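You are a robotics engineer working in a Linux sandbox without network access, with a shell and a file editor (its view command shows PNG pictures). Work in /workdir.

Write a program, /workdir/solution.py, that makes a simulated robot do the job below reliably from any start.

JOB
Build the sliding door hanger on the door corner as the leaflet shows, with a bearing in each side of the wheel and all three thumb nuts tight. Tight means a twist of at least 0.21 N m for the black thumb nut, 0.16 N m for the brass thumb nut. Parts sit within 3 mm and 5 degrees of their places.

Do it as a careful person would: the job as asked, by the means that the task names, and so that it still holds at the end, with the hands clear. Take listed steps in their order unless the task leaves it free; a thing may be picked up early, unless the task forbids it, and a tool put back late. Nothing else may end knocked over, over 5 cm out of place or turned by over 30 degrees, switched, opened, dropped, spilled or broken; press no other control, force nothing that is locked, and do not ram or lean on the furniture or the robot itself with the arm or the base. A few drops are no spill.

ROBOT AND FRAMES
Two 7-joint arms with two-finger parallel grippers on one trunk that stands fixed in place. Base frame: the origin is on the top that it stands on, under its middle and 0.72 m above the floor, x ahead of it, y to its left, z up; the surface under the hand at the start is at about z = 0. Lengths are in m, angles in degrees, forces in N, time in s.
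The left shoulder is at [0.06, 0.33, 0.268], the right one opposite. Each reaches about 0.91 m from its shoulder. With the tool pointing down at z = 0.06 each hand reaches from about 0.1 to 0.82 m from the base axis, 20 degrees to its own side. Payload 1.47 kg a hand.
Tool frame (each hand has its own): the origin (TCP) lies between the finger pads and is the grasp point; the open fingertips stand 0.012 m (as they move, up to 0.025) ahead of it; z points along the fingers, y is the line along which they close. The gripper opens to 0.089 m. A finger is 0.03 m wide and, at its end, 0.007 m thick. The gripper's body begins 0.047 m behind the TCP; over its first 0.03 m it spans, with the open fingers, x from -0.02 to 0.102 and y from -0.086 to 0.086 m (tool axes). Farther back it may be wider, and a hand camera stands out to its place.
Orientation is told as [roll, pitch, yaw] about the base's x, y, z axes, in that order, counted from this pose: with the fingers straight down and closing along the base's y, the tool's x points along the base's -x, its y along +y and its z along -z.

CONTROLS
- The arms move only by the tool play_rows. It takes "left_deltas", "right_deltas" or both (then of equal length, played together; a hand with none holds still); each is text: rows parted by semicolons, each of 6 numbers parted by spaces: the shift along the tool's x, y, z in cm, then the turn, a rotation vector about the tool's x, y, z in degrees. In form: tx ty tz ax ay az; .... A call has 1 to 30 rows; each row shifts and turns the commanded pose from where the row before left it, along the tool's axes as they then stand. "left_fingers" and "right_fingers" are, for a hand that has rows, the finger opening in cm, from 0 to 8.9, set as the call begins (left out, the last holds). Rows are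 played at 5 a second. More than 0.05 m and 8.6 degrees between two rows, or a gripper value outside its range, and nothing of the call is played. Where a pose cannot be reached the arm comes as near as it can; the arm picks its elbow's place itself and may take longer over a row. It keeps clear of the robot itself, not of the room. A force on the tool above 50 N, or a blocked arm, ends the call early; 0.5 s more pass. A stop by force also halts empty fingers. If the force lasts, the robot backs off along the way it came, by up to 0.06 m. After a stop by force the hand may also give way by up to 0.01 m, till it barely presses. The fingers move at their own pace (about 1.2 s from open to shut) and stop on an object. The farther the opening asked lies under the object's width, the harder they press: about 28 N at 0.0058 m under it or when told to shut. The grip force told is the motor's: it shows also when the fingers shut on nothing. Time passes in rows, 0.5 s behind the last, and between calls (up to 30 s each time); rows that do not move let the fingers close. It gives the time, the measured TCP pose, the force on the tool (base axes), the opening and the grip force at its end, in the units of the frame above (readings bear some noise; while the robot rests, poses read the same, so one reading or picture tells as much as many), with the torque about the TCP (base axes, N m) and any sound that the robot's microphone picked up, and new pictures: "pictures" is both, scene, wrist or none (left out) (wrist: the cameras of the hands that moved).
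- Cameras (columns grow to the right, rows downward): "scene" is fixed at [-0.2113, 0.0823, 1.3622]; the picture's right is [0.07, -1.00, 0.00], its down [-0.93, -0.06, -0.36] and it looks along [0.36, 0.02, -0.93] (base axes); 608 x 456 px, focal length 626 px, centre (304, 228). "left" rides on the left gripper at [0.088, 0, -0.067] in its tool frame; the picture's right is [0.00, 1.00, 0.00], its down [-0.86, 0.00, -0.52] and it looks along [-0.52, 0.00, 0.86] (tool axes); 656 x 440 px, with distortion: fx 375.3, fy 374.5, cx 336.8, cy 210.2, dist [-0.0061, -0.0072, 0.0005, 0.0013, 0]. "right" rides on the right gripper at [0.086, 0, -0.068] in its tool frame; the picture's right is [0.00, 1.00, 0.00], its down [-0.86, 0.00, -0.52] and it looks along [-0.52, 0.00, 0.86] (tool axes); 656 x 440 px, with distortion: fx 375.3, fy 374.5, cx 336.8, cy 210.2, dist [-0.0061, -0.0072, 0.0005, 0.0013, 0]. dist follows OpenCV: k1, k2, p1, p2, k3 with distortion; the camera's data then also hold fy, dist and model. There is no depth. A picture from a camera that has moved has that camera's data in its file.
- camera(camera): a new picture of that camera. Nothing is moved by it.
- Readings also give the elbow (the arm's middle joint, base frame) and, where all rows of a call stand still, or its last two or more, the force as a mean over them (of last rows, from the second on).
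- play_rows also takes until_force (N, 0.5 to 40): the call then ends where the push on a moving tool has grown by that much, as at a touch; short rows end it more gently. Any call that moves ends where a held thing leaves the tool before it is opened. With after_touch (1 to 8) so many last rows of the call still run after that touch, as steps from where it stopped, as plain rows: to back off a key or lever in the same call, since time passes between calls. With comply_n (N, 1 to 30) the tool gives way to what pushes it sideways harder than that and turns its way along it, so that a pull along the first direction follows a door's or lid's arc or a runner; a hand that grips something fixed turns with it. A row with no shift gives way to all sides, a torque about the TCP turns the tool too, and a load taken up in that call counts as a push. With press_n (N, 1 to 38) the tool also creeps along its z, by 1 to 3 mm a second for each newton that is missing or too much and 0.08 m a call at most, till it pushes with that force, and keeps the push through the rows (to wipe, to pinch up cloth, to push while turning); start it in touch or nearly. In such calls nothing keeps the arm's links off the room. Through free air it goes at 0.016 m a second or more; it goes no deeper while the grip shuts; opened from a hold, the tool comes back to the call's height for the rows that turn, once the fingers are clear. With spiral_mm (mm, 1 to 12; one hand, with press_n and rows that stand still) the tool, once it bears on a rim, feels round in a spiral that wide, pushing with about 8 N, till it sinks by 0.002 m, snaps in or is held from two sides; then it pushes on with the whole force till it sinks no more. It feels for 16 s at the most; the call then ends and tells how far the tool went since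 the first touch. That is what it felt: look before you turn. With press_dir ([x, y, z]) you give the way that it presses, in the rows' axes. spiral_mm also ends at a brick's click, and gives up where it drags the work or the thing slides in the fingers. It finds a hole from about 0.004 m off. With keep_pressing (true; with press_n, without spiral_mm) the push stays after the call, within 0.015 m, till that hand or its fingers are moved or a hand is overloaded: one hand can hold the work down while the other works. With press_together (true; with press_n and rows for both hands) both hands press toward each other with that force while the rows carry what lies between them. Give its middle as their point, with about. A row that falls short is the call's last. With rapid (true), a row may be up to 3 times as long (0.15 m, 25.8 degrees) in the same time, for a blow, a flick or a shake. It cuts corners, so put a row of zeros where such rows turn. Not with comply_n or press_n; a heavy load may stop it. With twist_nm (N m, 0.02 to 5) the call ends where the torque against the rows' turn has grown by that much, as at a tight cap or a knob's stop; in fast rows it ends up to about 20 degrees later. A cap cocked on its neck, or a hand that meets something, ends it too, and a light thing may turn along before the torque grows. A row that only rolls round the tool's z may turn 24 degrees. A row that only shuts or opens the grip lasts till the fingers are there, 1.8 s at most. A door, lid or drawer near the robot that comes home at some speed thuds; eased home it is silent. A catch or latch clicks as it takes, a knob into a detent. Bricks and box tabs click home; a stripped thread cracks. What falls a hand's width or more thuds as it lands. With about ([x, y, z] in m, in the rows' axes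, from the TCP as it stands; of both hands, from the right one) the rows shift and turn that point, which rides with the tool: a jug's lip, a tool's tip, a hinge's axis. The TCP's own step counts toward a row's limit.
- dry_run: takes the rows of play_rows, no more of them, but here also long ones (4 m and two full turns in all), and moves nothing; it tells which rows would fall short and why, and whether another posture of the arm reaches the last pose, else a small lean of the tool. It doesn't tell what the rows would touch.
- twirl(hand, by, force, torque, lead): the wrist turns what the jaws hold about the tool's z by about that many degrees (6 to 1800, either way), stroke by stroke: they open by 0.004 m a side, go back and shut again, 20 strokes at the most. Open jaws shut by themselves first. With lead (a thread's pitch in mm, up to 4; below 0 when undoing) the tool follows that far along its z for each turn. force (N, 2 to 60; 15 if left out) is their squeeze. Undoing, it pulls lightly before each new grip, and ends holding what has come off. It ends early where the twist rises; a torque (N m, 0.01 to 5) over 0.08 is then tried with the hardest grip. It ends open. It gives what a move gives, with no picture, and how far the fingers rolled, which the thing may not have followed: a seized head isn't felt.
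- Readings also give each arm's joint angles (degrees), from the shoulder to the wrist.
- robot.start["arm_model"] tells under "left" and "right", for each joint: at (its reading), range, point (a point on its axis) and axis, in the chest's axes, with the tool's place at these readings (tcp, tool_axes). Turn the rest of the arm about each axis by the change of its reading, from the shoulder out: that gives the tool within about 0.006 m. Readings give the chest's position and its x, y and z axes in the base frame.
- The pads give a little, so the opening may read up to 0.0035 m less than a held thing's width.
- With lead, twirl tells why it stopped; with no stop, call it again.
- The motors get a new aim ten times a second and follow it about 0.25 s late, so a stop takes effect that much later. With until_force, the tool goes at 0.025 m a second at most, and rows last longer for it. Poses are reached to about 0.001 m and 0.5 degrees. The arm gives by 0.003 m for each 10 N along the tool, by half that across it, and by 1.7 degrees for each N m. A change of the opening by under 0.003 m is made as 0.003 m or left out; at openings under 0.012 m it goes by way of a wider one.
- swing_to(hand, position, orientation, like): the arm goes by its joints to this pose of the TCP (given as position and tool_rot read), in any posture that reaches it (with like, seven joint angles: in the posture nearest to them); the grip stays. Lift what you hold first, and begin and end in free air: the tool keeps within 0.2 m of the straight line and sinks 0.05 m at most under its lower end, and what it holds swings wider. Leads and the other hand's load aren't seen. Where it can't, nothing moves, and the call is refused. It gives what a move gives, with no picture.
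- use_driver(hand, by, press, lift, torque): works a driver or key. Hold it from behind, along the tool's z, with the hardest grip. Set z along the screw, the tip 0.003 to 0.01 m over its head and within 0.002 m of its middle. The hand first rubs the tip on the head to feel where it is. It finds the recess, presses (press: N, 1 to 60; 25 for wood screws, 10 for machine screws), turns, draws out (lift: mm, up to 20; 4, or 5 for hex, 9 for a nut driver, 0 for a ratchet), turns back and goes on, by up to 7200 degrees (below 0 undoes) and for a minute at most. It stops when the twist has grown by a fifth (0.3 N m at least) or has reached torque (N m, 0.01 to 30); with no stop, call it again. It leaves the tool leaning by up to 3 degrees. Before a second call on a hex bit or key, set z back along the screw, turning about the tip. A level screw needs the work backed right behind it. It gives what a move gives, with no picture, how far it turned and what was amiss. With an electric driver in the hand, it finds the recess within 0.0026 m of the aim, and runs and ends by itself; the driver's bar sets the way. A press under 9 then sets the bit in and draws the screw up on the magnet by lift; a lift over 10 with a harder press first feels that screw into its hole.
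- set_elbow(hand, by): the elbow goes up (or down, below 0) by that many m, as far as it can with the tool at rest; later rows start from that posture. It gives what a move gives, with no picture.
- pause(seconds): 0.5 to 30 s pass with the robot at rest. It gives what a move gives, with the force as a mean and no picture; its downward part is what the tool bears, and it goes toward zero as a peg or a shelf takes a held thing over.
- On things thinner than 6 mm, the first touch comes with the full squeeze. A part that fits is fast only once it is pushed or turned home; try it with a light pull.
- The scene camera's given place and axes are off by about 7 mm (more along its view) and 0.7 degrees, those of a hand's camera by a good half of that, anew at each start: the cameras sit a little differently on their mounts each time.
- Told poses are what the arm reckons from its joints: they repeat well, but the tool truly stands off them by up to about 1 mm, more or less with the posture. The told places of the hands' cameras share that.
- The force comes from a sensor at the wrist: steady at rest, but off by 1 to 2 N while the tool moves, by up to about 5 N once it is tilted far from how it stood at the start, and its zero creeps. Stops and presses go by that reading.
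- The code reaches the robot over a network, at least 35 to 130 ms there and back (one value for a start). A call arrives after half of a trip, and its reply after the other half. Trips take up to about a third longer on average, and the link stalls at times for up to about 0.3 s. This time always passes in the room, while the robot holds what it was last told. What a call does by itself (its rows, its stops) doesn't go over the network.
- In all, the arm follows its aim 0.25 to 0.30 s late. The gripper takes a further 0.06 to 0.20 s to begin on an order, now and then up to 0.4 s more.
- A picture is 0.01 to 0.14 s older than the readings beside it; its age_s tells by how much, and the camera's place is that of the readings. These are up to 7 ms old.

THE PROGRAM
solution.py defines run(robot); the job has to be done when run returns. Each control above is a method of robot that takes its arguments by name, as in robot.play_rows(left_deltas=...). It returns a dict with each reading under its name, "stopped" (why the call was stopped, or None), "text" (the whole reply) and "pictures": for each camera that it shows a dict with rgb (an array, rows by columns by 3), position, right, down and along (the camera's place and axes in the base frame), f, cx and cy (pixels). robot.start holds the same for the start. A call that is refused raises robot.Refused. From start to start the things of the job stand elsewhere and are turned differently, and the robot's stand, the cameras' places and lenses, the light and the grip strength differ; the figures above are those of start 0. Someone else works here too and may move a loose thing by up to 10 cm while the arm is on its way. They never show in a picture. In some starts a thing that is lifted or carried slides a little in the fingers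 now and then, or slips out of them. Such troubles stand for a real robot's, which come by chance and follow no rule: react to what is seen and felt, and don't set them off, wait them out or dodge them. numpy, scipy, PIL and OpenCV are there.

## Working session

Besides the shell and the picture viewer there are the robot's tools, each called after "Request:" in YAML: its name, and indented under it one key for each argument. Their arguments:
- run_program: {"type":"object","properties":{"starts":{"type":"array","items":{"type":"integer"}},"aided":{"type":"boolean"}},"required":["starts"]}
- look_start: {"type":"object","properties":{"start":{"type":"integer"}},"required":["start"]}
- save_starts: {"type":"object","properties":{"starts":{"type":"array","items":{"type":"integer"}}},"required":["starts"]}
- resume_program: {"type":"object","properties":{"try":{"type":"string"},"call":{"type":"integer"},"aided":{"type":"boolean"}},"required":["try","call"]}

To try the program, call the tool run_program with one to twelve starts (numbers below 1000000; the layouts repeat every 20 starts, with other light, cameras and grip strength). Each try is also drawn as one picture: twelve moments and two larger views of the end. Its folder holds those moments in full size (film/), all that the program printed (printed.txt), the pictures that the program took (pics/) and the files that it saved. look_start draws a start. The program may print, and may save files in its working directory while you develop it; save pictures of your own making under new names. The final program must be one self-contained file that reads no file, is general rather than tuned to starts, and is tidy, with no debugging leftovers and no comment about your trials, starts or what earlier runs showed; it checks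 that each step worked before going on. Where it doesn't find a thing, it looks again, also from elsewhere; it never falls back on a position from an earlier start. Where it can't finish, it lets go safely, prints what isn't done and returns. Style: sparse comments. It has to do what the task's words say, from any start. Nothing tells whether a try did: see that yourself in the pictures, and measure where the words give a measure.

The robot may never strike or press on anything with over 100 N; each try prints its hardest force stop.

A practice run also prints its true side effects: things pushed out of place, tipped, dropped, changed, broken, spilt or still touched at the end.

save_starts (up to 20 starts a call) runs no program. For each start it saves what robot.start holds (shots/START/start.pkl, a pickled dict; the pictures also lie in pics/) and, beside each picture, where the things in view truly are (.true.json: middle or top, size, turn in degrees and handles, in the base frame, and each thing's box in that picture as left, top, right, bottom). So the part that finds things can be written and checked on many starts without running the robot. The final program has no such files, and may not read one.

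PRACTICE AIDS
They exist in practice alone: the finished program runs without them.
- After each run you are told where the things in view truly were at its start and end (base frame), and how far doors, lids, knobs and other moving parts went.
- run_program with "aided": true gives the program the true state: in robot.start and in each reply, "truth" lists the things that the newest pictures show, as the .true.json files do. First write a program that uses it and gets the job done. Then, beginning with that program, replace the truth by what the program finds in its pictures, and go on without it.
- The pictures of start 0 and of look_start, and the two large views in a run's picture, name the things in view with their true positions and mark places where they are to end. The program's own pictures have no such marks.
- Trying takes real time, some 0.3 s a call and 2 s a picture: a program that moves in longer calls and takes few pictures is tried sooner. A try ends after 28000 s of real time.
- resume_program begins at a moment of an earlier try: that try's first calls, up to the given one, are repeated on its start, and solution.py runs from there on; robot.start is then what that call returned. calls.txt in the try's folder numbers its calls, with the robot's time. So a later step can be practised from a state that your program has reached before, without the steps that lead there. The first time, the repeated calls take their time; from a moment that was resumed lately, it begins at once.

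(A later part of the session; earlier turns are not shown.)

```bash
cd /workdir; ls; ls dev runs; cat dev/base0.py; cat dev/vis0.py
```

```text
dev
pics
runs
shots
solution.py
start0
tmp
dev:
base0.py
geo.py
last.sh
vis0.py

runs:
002_start2
003_start0
004_start0
005_start0
006_start0
007_start0
008_start0
009_start0
010_start100
010_start101
010_start102
010_start103
010_start104
010_start105
010_start106
010_start107
010_start108
010_start109
010_start110
010_start111
import numpy as np, cv2, pickle
from scipy.spatial.transform import Rotation as Rot
R0=np.diag([-1.,1,-1])
def rmat(rpy): return Rot.from_euler('xyz',rpy,degrees=True).as_matrix()@R0
SH={'left':np.array([0.06,0.33]),'right':np.array([0.06,-0.33])}
def az(h,p): return np.degrees(np.arctan2(p[1]-SH[h][1],p[0]-SH[h][0]))
class B:
    def __init__(s,robot):
        s.r=robot; s.last=robot.start; s.n=0; s.cmd={}
        for h in ('left','right'): s.sync(h)
    def sync(s,h): s.cmd[h]=s.pose(h)
    def pose(s,h): return np.array(s.last[h+'_position']),rmat(s.last[h+'_tool_rot'])
    def rows(s,h,poses):
        p0,Ra=s.cmd[h]; out=[]
        for p,R in poses:
            out.append(list(Ra.T@(p-p0)*100)+list(np.degrees(Rot.from_matrix(Ra.T@R).as_rotvec()))); p0,Ra=p,R
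        return out
    def play(s,h,poses,f=None,**k):
        for i in range(0,len(poses),30):
            rows=s.rows(h,poses[i:i+30])
            a={h+'_deltas':';'.join(' '.join('%.4f'%v for v in r) for r in rows)}
            if f is not None: a[h+'_fingers']=f*100
            s.last=s.r.play_rows(**a,**k); s.cmd[h]=poses[i:i+30][-1]
            if s.last['stopped']: print('STOP',s.last['stopped'][:110]); s.sync(h); break
        return s.last
    def rep(s,h,tag=''):
        r=s.last
        print(tag,h,'cmd',np.round(s.cmd[h][0],4),'err mm',np.round((np.array(r[h+'_position'])-s.cmd[h][0])*1e3,1),r[h+'_tool_rot'],'j',r[h+'_joint angles'],'F',r[h+'_force'],'T',r[h+'_torque'],r[h+'_opening'],r[h+'_finger_force'],'t',r['clock'])
    def move(s,h,p,yaw=None,f=None,step=0.045,tilt=(0,0),quiet=False,**k):
        p0,Ra=s.cmd[h]; p=np.array(p,float)
        e0=Rot.from_matrix(Ra@R0).as_euler('xyz',degrees=True)
        if yaw is None: yaw=e0[2]
        j7=s.last[h+'_joint angles'][6]
        rel0=(e0[2]-az(h,p0))%360; relj=180+j7 if h=='left' else 180-j7
        rel0+=360*round((relj-rel0)/360)
        rel1=(yaw-az(h,p))%360
        y0=rel0+az(h,p0); y1=rel1+az(h,p)
        if abs((yaw-e0[2]+180)%360-180)<1e-3 and np.linalg.norm(p-p0)<0.1: y1=y0
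        n=int(max(1,np.ceil(np.linalg.norm(p-p0)/step),np.ceil((abs(y1-y0)+abs(tilt[0]-e0[0])+abs(tilt[1]-e0[1]))/8)))
        poses=[(p0+(p-p0)*t,rmat([e0[0]+(tilt[0]-e0[0])*t,e0[1]+(tilt[1]-e0[1])*t,y0+(y1-y0)*t])) for t in np.arange(1,n+1)/n]
        r=s.play(h,poses,f,**k)
        if not quiet: s.rep(h)
        return r
    def still(s,h,n=1,f=None,**k):
        r=s.play(h,[s.cmd[h]]*n,f,**k); s.rep(h,'still'); return r
    def snap(s,h,name):
        r=s.r.camera(camera=h)
        r=dict(r); r['state']={k:v for k,v in s.last.items() if k!='pictures'}
        pickle.dump(r,open(name+'.pkl','wb'))
        return r
    def fine(s,h,p,yaw=None):
        s.move(h,p,yaw,quiet=True)
        for i in range(3):
            e=np.array(p)-s.last[h+'_position']
            if np.abs(e[:2]).max()<0.00025: break
            s.move(h,s.cmd[h][0]+e*[1,1,0],quiet=True)
        print('fine',i,np.round((np.array(s.last[h+'_position'])-p)*1e3,1),s.last[h+'_tool_rot'])
    def truth(s,name,h=None):
        if h: t=s.r.camera(camera=h)['truth']
        else: t=s.last['truth']
        o=[(x['centre'],x['yaw'],x['tilt'],x['foot_top_z']) for x in t if x['name']==name]
        print('TRUTH',name,o); return o
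    def down(s,h,z,F=3,step=0.001,**k):
        p=s.cmd[h][0].copy(); p[2]=z
        r=s.move(h,p,step=step,until_force=F,**k); s.txt(); return r
    def txt(s):
        print('   TXT',[l for l in s.last['text'].split('\n') if not l.startswith(('left_','right_','chest','clock','right joints','left joints','stopped in row','truth'))])
    def pick(s,h,xy,ztip,w,yaw,name,zs=0.12):
        s.move(h,(xy[0],xy[1],zs),yaw,f=min(0.089,w+0.02),quiet=True)
        z=ztip+tip(w)
        s.move(h,(xy[0],xy[1],z+0.035),quiet=True); s.snap(h,name+'_pre')
        s.fine(h,(xy[0],xy[1],z+0.02))
        s.move(h,(xy[0],xy[1],z),step=0.005)
        s.still(h,2,f=max(0,w-0.008)); s.txt()
        s.move(h,(xy[0],xy[1],zs),step=0.02); s.snap(h,name+'_held')
def tip(w): return np.interp(w,[0,0.012,0.026,0.035,0.05,0.07,0.089],[0.0245,0.0252,0.0251,0.0247,0.0228,0.0186,0.0123])
def tpick(b,h,name,near,ztip,w,yaw,tag,zs=0.13,sq=0.008):
    xy=np.array(near)
    b.move(h,(xy[0],xy[1],zs),yaw,f=min(0.089,w+0.02),quiet=True)
    for i in range(5):
        b.play(h,[b.cmd[h]]*3)
        t=[x for x in b.r.camera(camera=h)['truth'] if x['name']==name]
        c=min((np.array(x['centre'][:2]) for x in t),key=lambda c:np.linalg.norm(c-xy))
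        if np.linalg.norm(c-xy)<0.002 and i>0: break
        xy=c; b.move(h,(xy[0],xy[1],ztip+0.06),quiet=True)
    b.snap(h,tag+'_pre')
    z=ztip+tip(w)
    b.move(h,(xy[0],xy[1],z),step=0.01)
    b.still(h,2,f=max(0,w-sq)); b.txt()
    b.move(h,(xy[0],xy[1],zs),step=0.02,quiet=True); b.snap(h,tag+'_held')
def home(b,h,p,yaw):
    a=az(h,p); rel=(yaw-a)%360; sg=1 if h=='right' else -1
    b.last=b.r.swing_to(hand=h,position=list(p),orientation=[0,0,yaw],like=[sg*a,5,0,120,0,55,sg*(180-rel)]); b.cmd[h]=(np.array(p,float),rmat([0,0,yaw])); b.rep(h,'swing')
def spiral(b,h,n=8,mm=3):
    b.still(h,2,press_n=n,spiral_mm=mm); b.txt(); b.sync(h)
import numpy as np, cv2, pickle, glob
from scipy.spatial.transform import Rotation as Rot
from scipy.optimize import least_squares
R0=np.diag([-1.,1,-1])
def rmat(rpy): return Rot.from_euler('xyz',rpy,degrees=True).as_matrix()@R0
class V:
    def __init__(s,fn,h='right'):
        r=pickle.load(open(fn,'rb')); p=r['pictures'][h]; s.p=p; s.rgb=p['rgb']; s.state=r['state']; s.truth=r.get('truth')
        s.C0=np.array(p['position']); M=np.array([p['right'],p['down'],p['along']]).T
        u,_,vt=np.linalg.svd(M); s.R0=u@vt
        s.set(np.zeros(6))
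    def set(s,e):
        s.C=s.C0+s.R0@e[:3]; s.R=s.R0@Rot.from_rotvec(e[3:6]).as_matrix()
    def proj(s,P):
        q=(np.asarray(P)-s.C)@s.R; x=q[...,0]/q[...,2]; y=q[...,1]/q[...,2]
        k1,k2,p1,p2,k3=s.p['dist']; r2=x*x+y*y; g=1+r2*(k1+r2*(k2+r2*k3))
        return np.stack([s.p['f']*(x*g+2*p1*x*y+p2*(r2+2*x*x))+s.p['cx'],s.p['fy']*(y*g+p1*(r2+2*y*y)+2*p2*x*y)+s.p['cy']],-1)
    def ray(s,uv):
        K=np.array([[s.p['f'],0,s.p['cx']],[0,s.p['fy'],s.p['cy']],[0,0,1]])
        n=cv2.undistortPoints(np.array(uv,float).reshape(-1,1,2),K,np.array(s.p['dist'])).reshape(-1,2)
        return np.c_[n,np.ones(len(n))]@s.R.T
    def onz(s,uv,z):
        d=s.ray(uv); return s.C+d*((z-s.C[2])/d[:,2:3])
    def rect(s,x0,x1,y0,y1,z,res):
        X,Y=np.meshgrid(np.arange(x1,x0,-res),np.arange(y1,y0,-res),indexing='ij')
        uv=s.proj(np.stack([X,Y,0*X+z],-1)).astype(np.float32)
        return cv2.remap(s.rgb,uv[...,0],uv[...,1],cv2.INTER_CUBIC)
```

```bash
cd /workdir; cat dev/geo.py; sed -n '/^def run/,$p' solution.py
```

```text
import sys; sys.path.insert(0,'dev')
from vis0 import *
mode=sys.argv[1]
vs=[V('runs/004_start0/cal%02d.pkl'%i) for i in range(18)]
cs=[];Rs=[]
for v in vs:
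    Rt=rmat(v.state['right_tool_rot']); cs.append(Rt.T@(v.C0-v.state['right_position'])); Rs.append(Rt.T@v.R0)
cm=np.mean(cs,0); Rm=Rot.from_matrix(Rs).mean().as_matrix()
for v in vs:
    Rt=rmat(v.state['right_tool_rot'])
    if mode=='show': print(np.round((v.C0-v.state['right_position']-Rt@cm)*1e3,2), np.round(np.degrees(Rot.from_matrix(v.R0@(Rt@Rm).T).as_rotvec()),2))
    if mode=='tool': v.C0=v.state['right_position']+Rt@cm; v.R0=Rt@Rm
    v.img=cv2.GaussianBlur(v.rgb.astype(np.float32),(0,0),0.7)
names=dict(x=0.4015,y=0.0235,a=0,zb=0.018,bu0=-0.065,bu1=0.285,bv0=-0.072,bv1=0.128,hexr=0.009,zd=0.05,du0=0.075,du1=0.275,dv0=-0.05,dv1=0.05,dv2=0.125,du2=0.175,
  s1u=-0.05,s1v=-0.057,s2u=-0.05,s2v=0.113,s3u=0.057,s3v=0.113,s4u=0.267,s4v=-0.06,sr=0.004,t1=0.115,t2=0.195,tv1=0,tv2=0,zs=0.075,rs=0.004)
keys=list(names); x0=np.r_[np.zeros(6),list(names.values())]
def seg(a,b,n): 
    t=np.linspace(0.05,0.95,n)[:,None]; a=np.array(a);b=np.array(b); return a+(b-a)*t, np.tile((b-a)/np.linalg.norm(b-a),(n,1))
def circ(c,r,n):
    t=np.arange(n)*2*np.pi/n; return np.array(c)+r*np.c_[np.cos(t),np.sin(t),0*t], np.c_[-np.sin(t),np.cos(t),0*t]
def model(x,which):
    g=dict(zip(keys,x[6:])); g=type('G',(),g); L=[]
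    for u,v in ((g.s1u,g.s1v),(g.s2u,g.s2v),(g.s3u,g.s3v),(g.s4u,g.s4v)): L.append(circ((u,v,g.zb),g.sr,12))
    t=np.radians(np.arange(7)*60+30); H=np.c_[np.cos(t),np.sin(t),0*t]*g.hexr/np.cos(np.pi/6)+[0,0,g.zb]
    for i in range(6): L.append(seg(H[i]*.85+H[i+1]*.15,H[i]*.15+H[i+1]*.85,4))
    L+= [seg((g.bu0,g.bv0,g.zb),(g.bu0,g.bv1,g.zb),20),seg((g.bu0,g.bv1,g.zb),(0.05,g.bv1,g.zb),12),seg((g.bu0,g.bv0,g.zb),(g.bu1,g.bv0,g.zb),25),seg((g.bu1,g.bv0,g.zb),(g.bu1,-0.05,g.zb),5)]
    L+= [seg((g.du0,g.dv0,g.zd),(g.du0,g.dv2,g.zd),20),seg((g.du0,g.dv0,g.zd),(g.du1,g.dv0,g.zd),20),seg((g.du1,g.dv0,g.zd),(g.du1,g.dv1,g.zd),10),seg((g.du0,g.dv2,g.zd),(g.du2,g.dv2,g.zd),10),seg((g.du2,g.dv1,g.zd),(g.du2,g.dv2,g.zd),10),seg((g.du2,g.dv1,g.zd),(g.du1,g.dv1,g.zd),10)]
    L+= [circ((g.t1,g.tv1,g.zs),g.rs,12),circ((g.t2,g.tv2,g.zs),g.rs,12)]
    P=np.vstack([l[0] for l in L]);T=np.vstack([l[1] for l in L])
    M=np.array([[np.sin(-g.a),np.cos(g.a),0],[np.cos(g.a),np.sin(g.a),0],[0,0,1]]) # u->+y, v->+x
    return P@M+[g.x,g.y,0],T@M
def search(v,P,T,reach):
    uv=v.proj(P); t=v.proj(P+1e-4*T)-uv; t/=np.linalg.norm(t,axis=1,keepdims=True); n=t[:,::-1]*[1,-1]
    s=np.arange(-reach-1,reach+1.01,0.5); prof=0
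    for o in (-1,0,1):
        q=(uv[:,None]+n[:,None]*s[None,:,None]+o*t[:,None]).astype(np.float32)
        prof=prof+cv2.remap(v.img,q[...,0],q[...,1],cv2.INTER_LINEAR)/3
    g=np.linalg.norm(prof[:,2:]-prof[:,:-2],axis=2); s=s[1:-1]
    k=np.argmax((g*np.exp(-(s/reach)**2/2))[:,1:-1],1)+1; i=np.arange(len(P))
    a,b,c=g[i,k-1],g[i,k],g[i,k+1]; d=np.clip(0.5*(a-c)/np.minimum(a-2*b+c,-1e-6),-1,1)
    ok=(b>4)&(b>=a)&(b>=c)&(uv[:,0]>8)&(uv[:,0]<648)&(uv[:,1]>8)&(uv[:,1]<432)&(prof.min(1).max(1)>45)&((P-v.C)@v.R[:,2]>0.03)
    return uv+n*(s[k]+0.5*d)[:,None],n,ok
x=x0.copy()
for reach in (14,10,7,5,4,3,2,2):
    P,T=model(x,0); obs=[]
    for v in vs: v.set(x[:6]); obs.append(search(v,P,T,reach))
    def res(x):
        P,T=model(x,0); out=[]
        for v,(q,n,ok) in zip(vs,obs): v.set(x[:6]); out.append(((v.proj(P[ok])-q[ok])*n[ok]).sum(1))
        return np.concatenate(out+[(x[6:]-x0[6:])*(300 if reach>6 else 30)])
    r=least_squares(res,x,loss='cauchy',f_scale=reach/4,x_scale=1e-3,max_nfev=15); x=r.x
    print(reach,np.median(np.abs(r.fun)),np.round(x[:3]*1e3,2),np.round(np.degrees(x[3:6]),3))
print({k:round(float(v*1e3),2) for k,v in zip(keys,x[6:])})
P,T=model(x,0); ims=[]
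for v in vs:
    v.set(x[:6]); im=cv2.resize(v.rgb,None,fx=1.4,fy=1.4,interpolation=cv2.INTER_CUBIC)
    for q in (v.proj(P)+.5)*1.4-.5:
        if abs(q).max()<5000: cv2.circle(im,(int(q[0]*16),int(q[1]*16)),16,(255,0,0),-1,cv2.LINE_AA,4)
    ims.append(im)
cv2.imwrite('tmp/a.png',np.vstack([np.hstack([ims[9],ims[2]]),np.hstack([ims[12],ims[15]])])[...,::-1])
def run(robot):
    b=B(robot)
    def spin(h,rel):
        p,R=b.cmd[h]; y0=Rot.from_matrix(R@R0).as_euler('xyz',degrees=True)[2]
        d=rel-(y0-az(h,p))%360; n=int(np.ceil(abs(d)/23))
        if n: b.play(h,[(p,rmat([0,0,y0+d*(i+1)/n])) for i in range(n)]+[(p,rmat([0,0,y0+d]))])
    def sw(h,p,rel):
        try: home(b,h,p,(rel+az(h,p)+180)%360-180)
        except robot.Refused as e: print('REFUSED',e); b.move(h,p,rel+az(h,p))
    k=0
    sw('left',(0.32,0.44,0.32),45); sw('right',(0.32,-0.44,0.32),45)
    for h,s in (('right',-1),('left',1)):
        b.move(h,(0.32,s*0.42,0.30))
        for rel in (45,135,225,315): spin(h,rel); b.snap(h,'s%02d_%s'%(k,h)); k+=1
        p=(0.34,s*0.11,0.30); b.move(h,p,315+az(h,p))
        for rel in (315,225,135,45): spin(h,rel); b.snap(h,'s%02d_%s'%(k,h)); k+=1
        p=(0.47,s*0.08,0.31); b.move(h,p,180); b.still(h); b.snap(h,'s%02d_%s'%(k,h)); k+=1
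        b.move(h,(0.30,s*0.52,0.30),180+az(h,(0.30,s*0.52)))
```

```bash
cd /workdir; cat > tmp/m.py <<'E'
import sys,pickle,glob,cv2,numpy as np
d=sys.argv[1]
ims=[]
for f in sorted(glob.glob(d+'/s*.pkl')):
    r=pickle.load(open(f,'rb')); p=list(r['pictures'].values())[0]
    ims.append(cv2.resize(p['rgb'],None,fx=0.7,fy=0.7,interpolation=cv2.INTER_AREA))
ims+= [0*ims[0]]*2
cv2.imwrite('tmp/a.png',np.vstack([np.hstack(ims[i*4:i*4+4]) for i in range(5)])[...,::-1])
E
python tmp/m.py runs/010_start102
```

```text
(no output)
```

View /workdir/tmp/a.png

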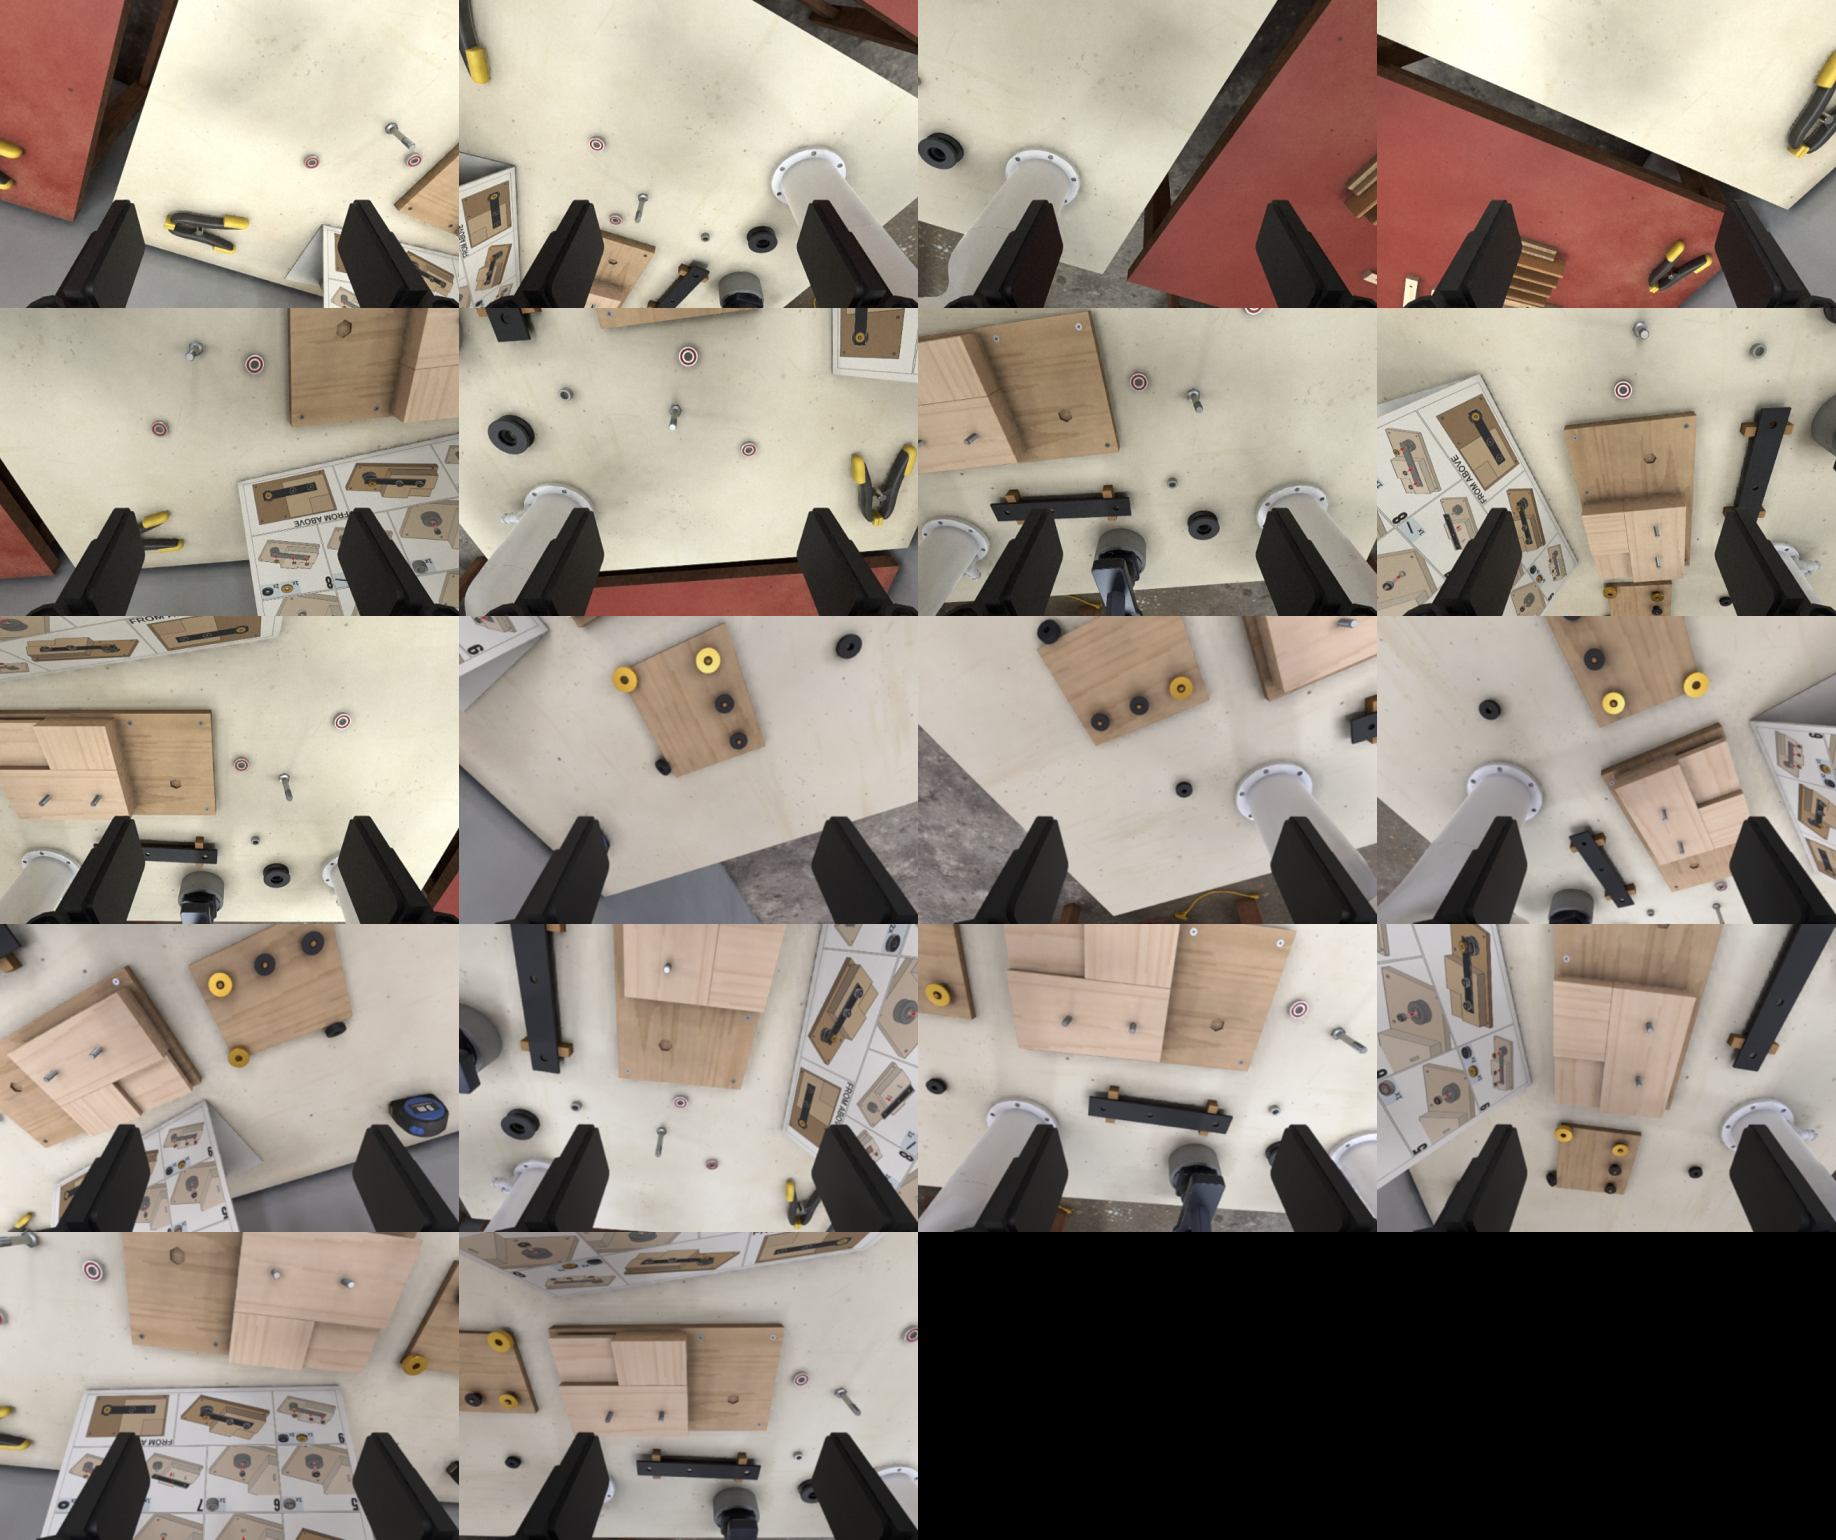

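View /workdir/start0/pics/000_scene.png

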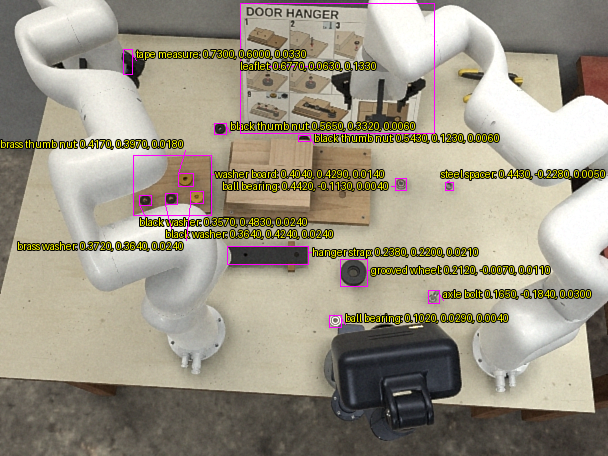

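```bash
cd /workdir; sed -i 's/^def run(robot):/def print(*a,**k): pass\ndef run(robot):/' solution.py; cat > tmp/m2.py <<'E'
import sys,pickle,glob,cv2,numpy as np
ims=[]
for s in range(100,112):
  for n in ('s08_right','s17_left'):
    r=pickle.load(open('runs/010_start%d/%s.pkl'%(s,n),'rb')); p=list(r['pictures'].values())[0]
    ims.append(cv2.resize(p['rgb'],None,fx=0.65,fy=0.65,interpolation=cv2.INTER_AREA))
cv2.imwrite('tmp/a.png',np.vstack([np.hstack(ims[i*4:i*4+4]) for i in range(6)])[...,::-1])
E
python tmp/m2.py
```

```text
(no output)
```

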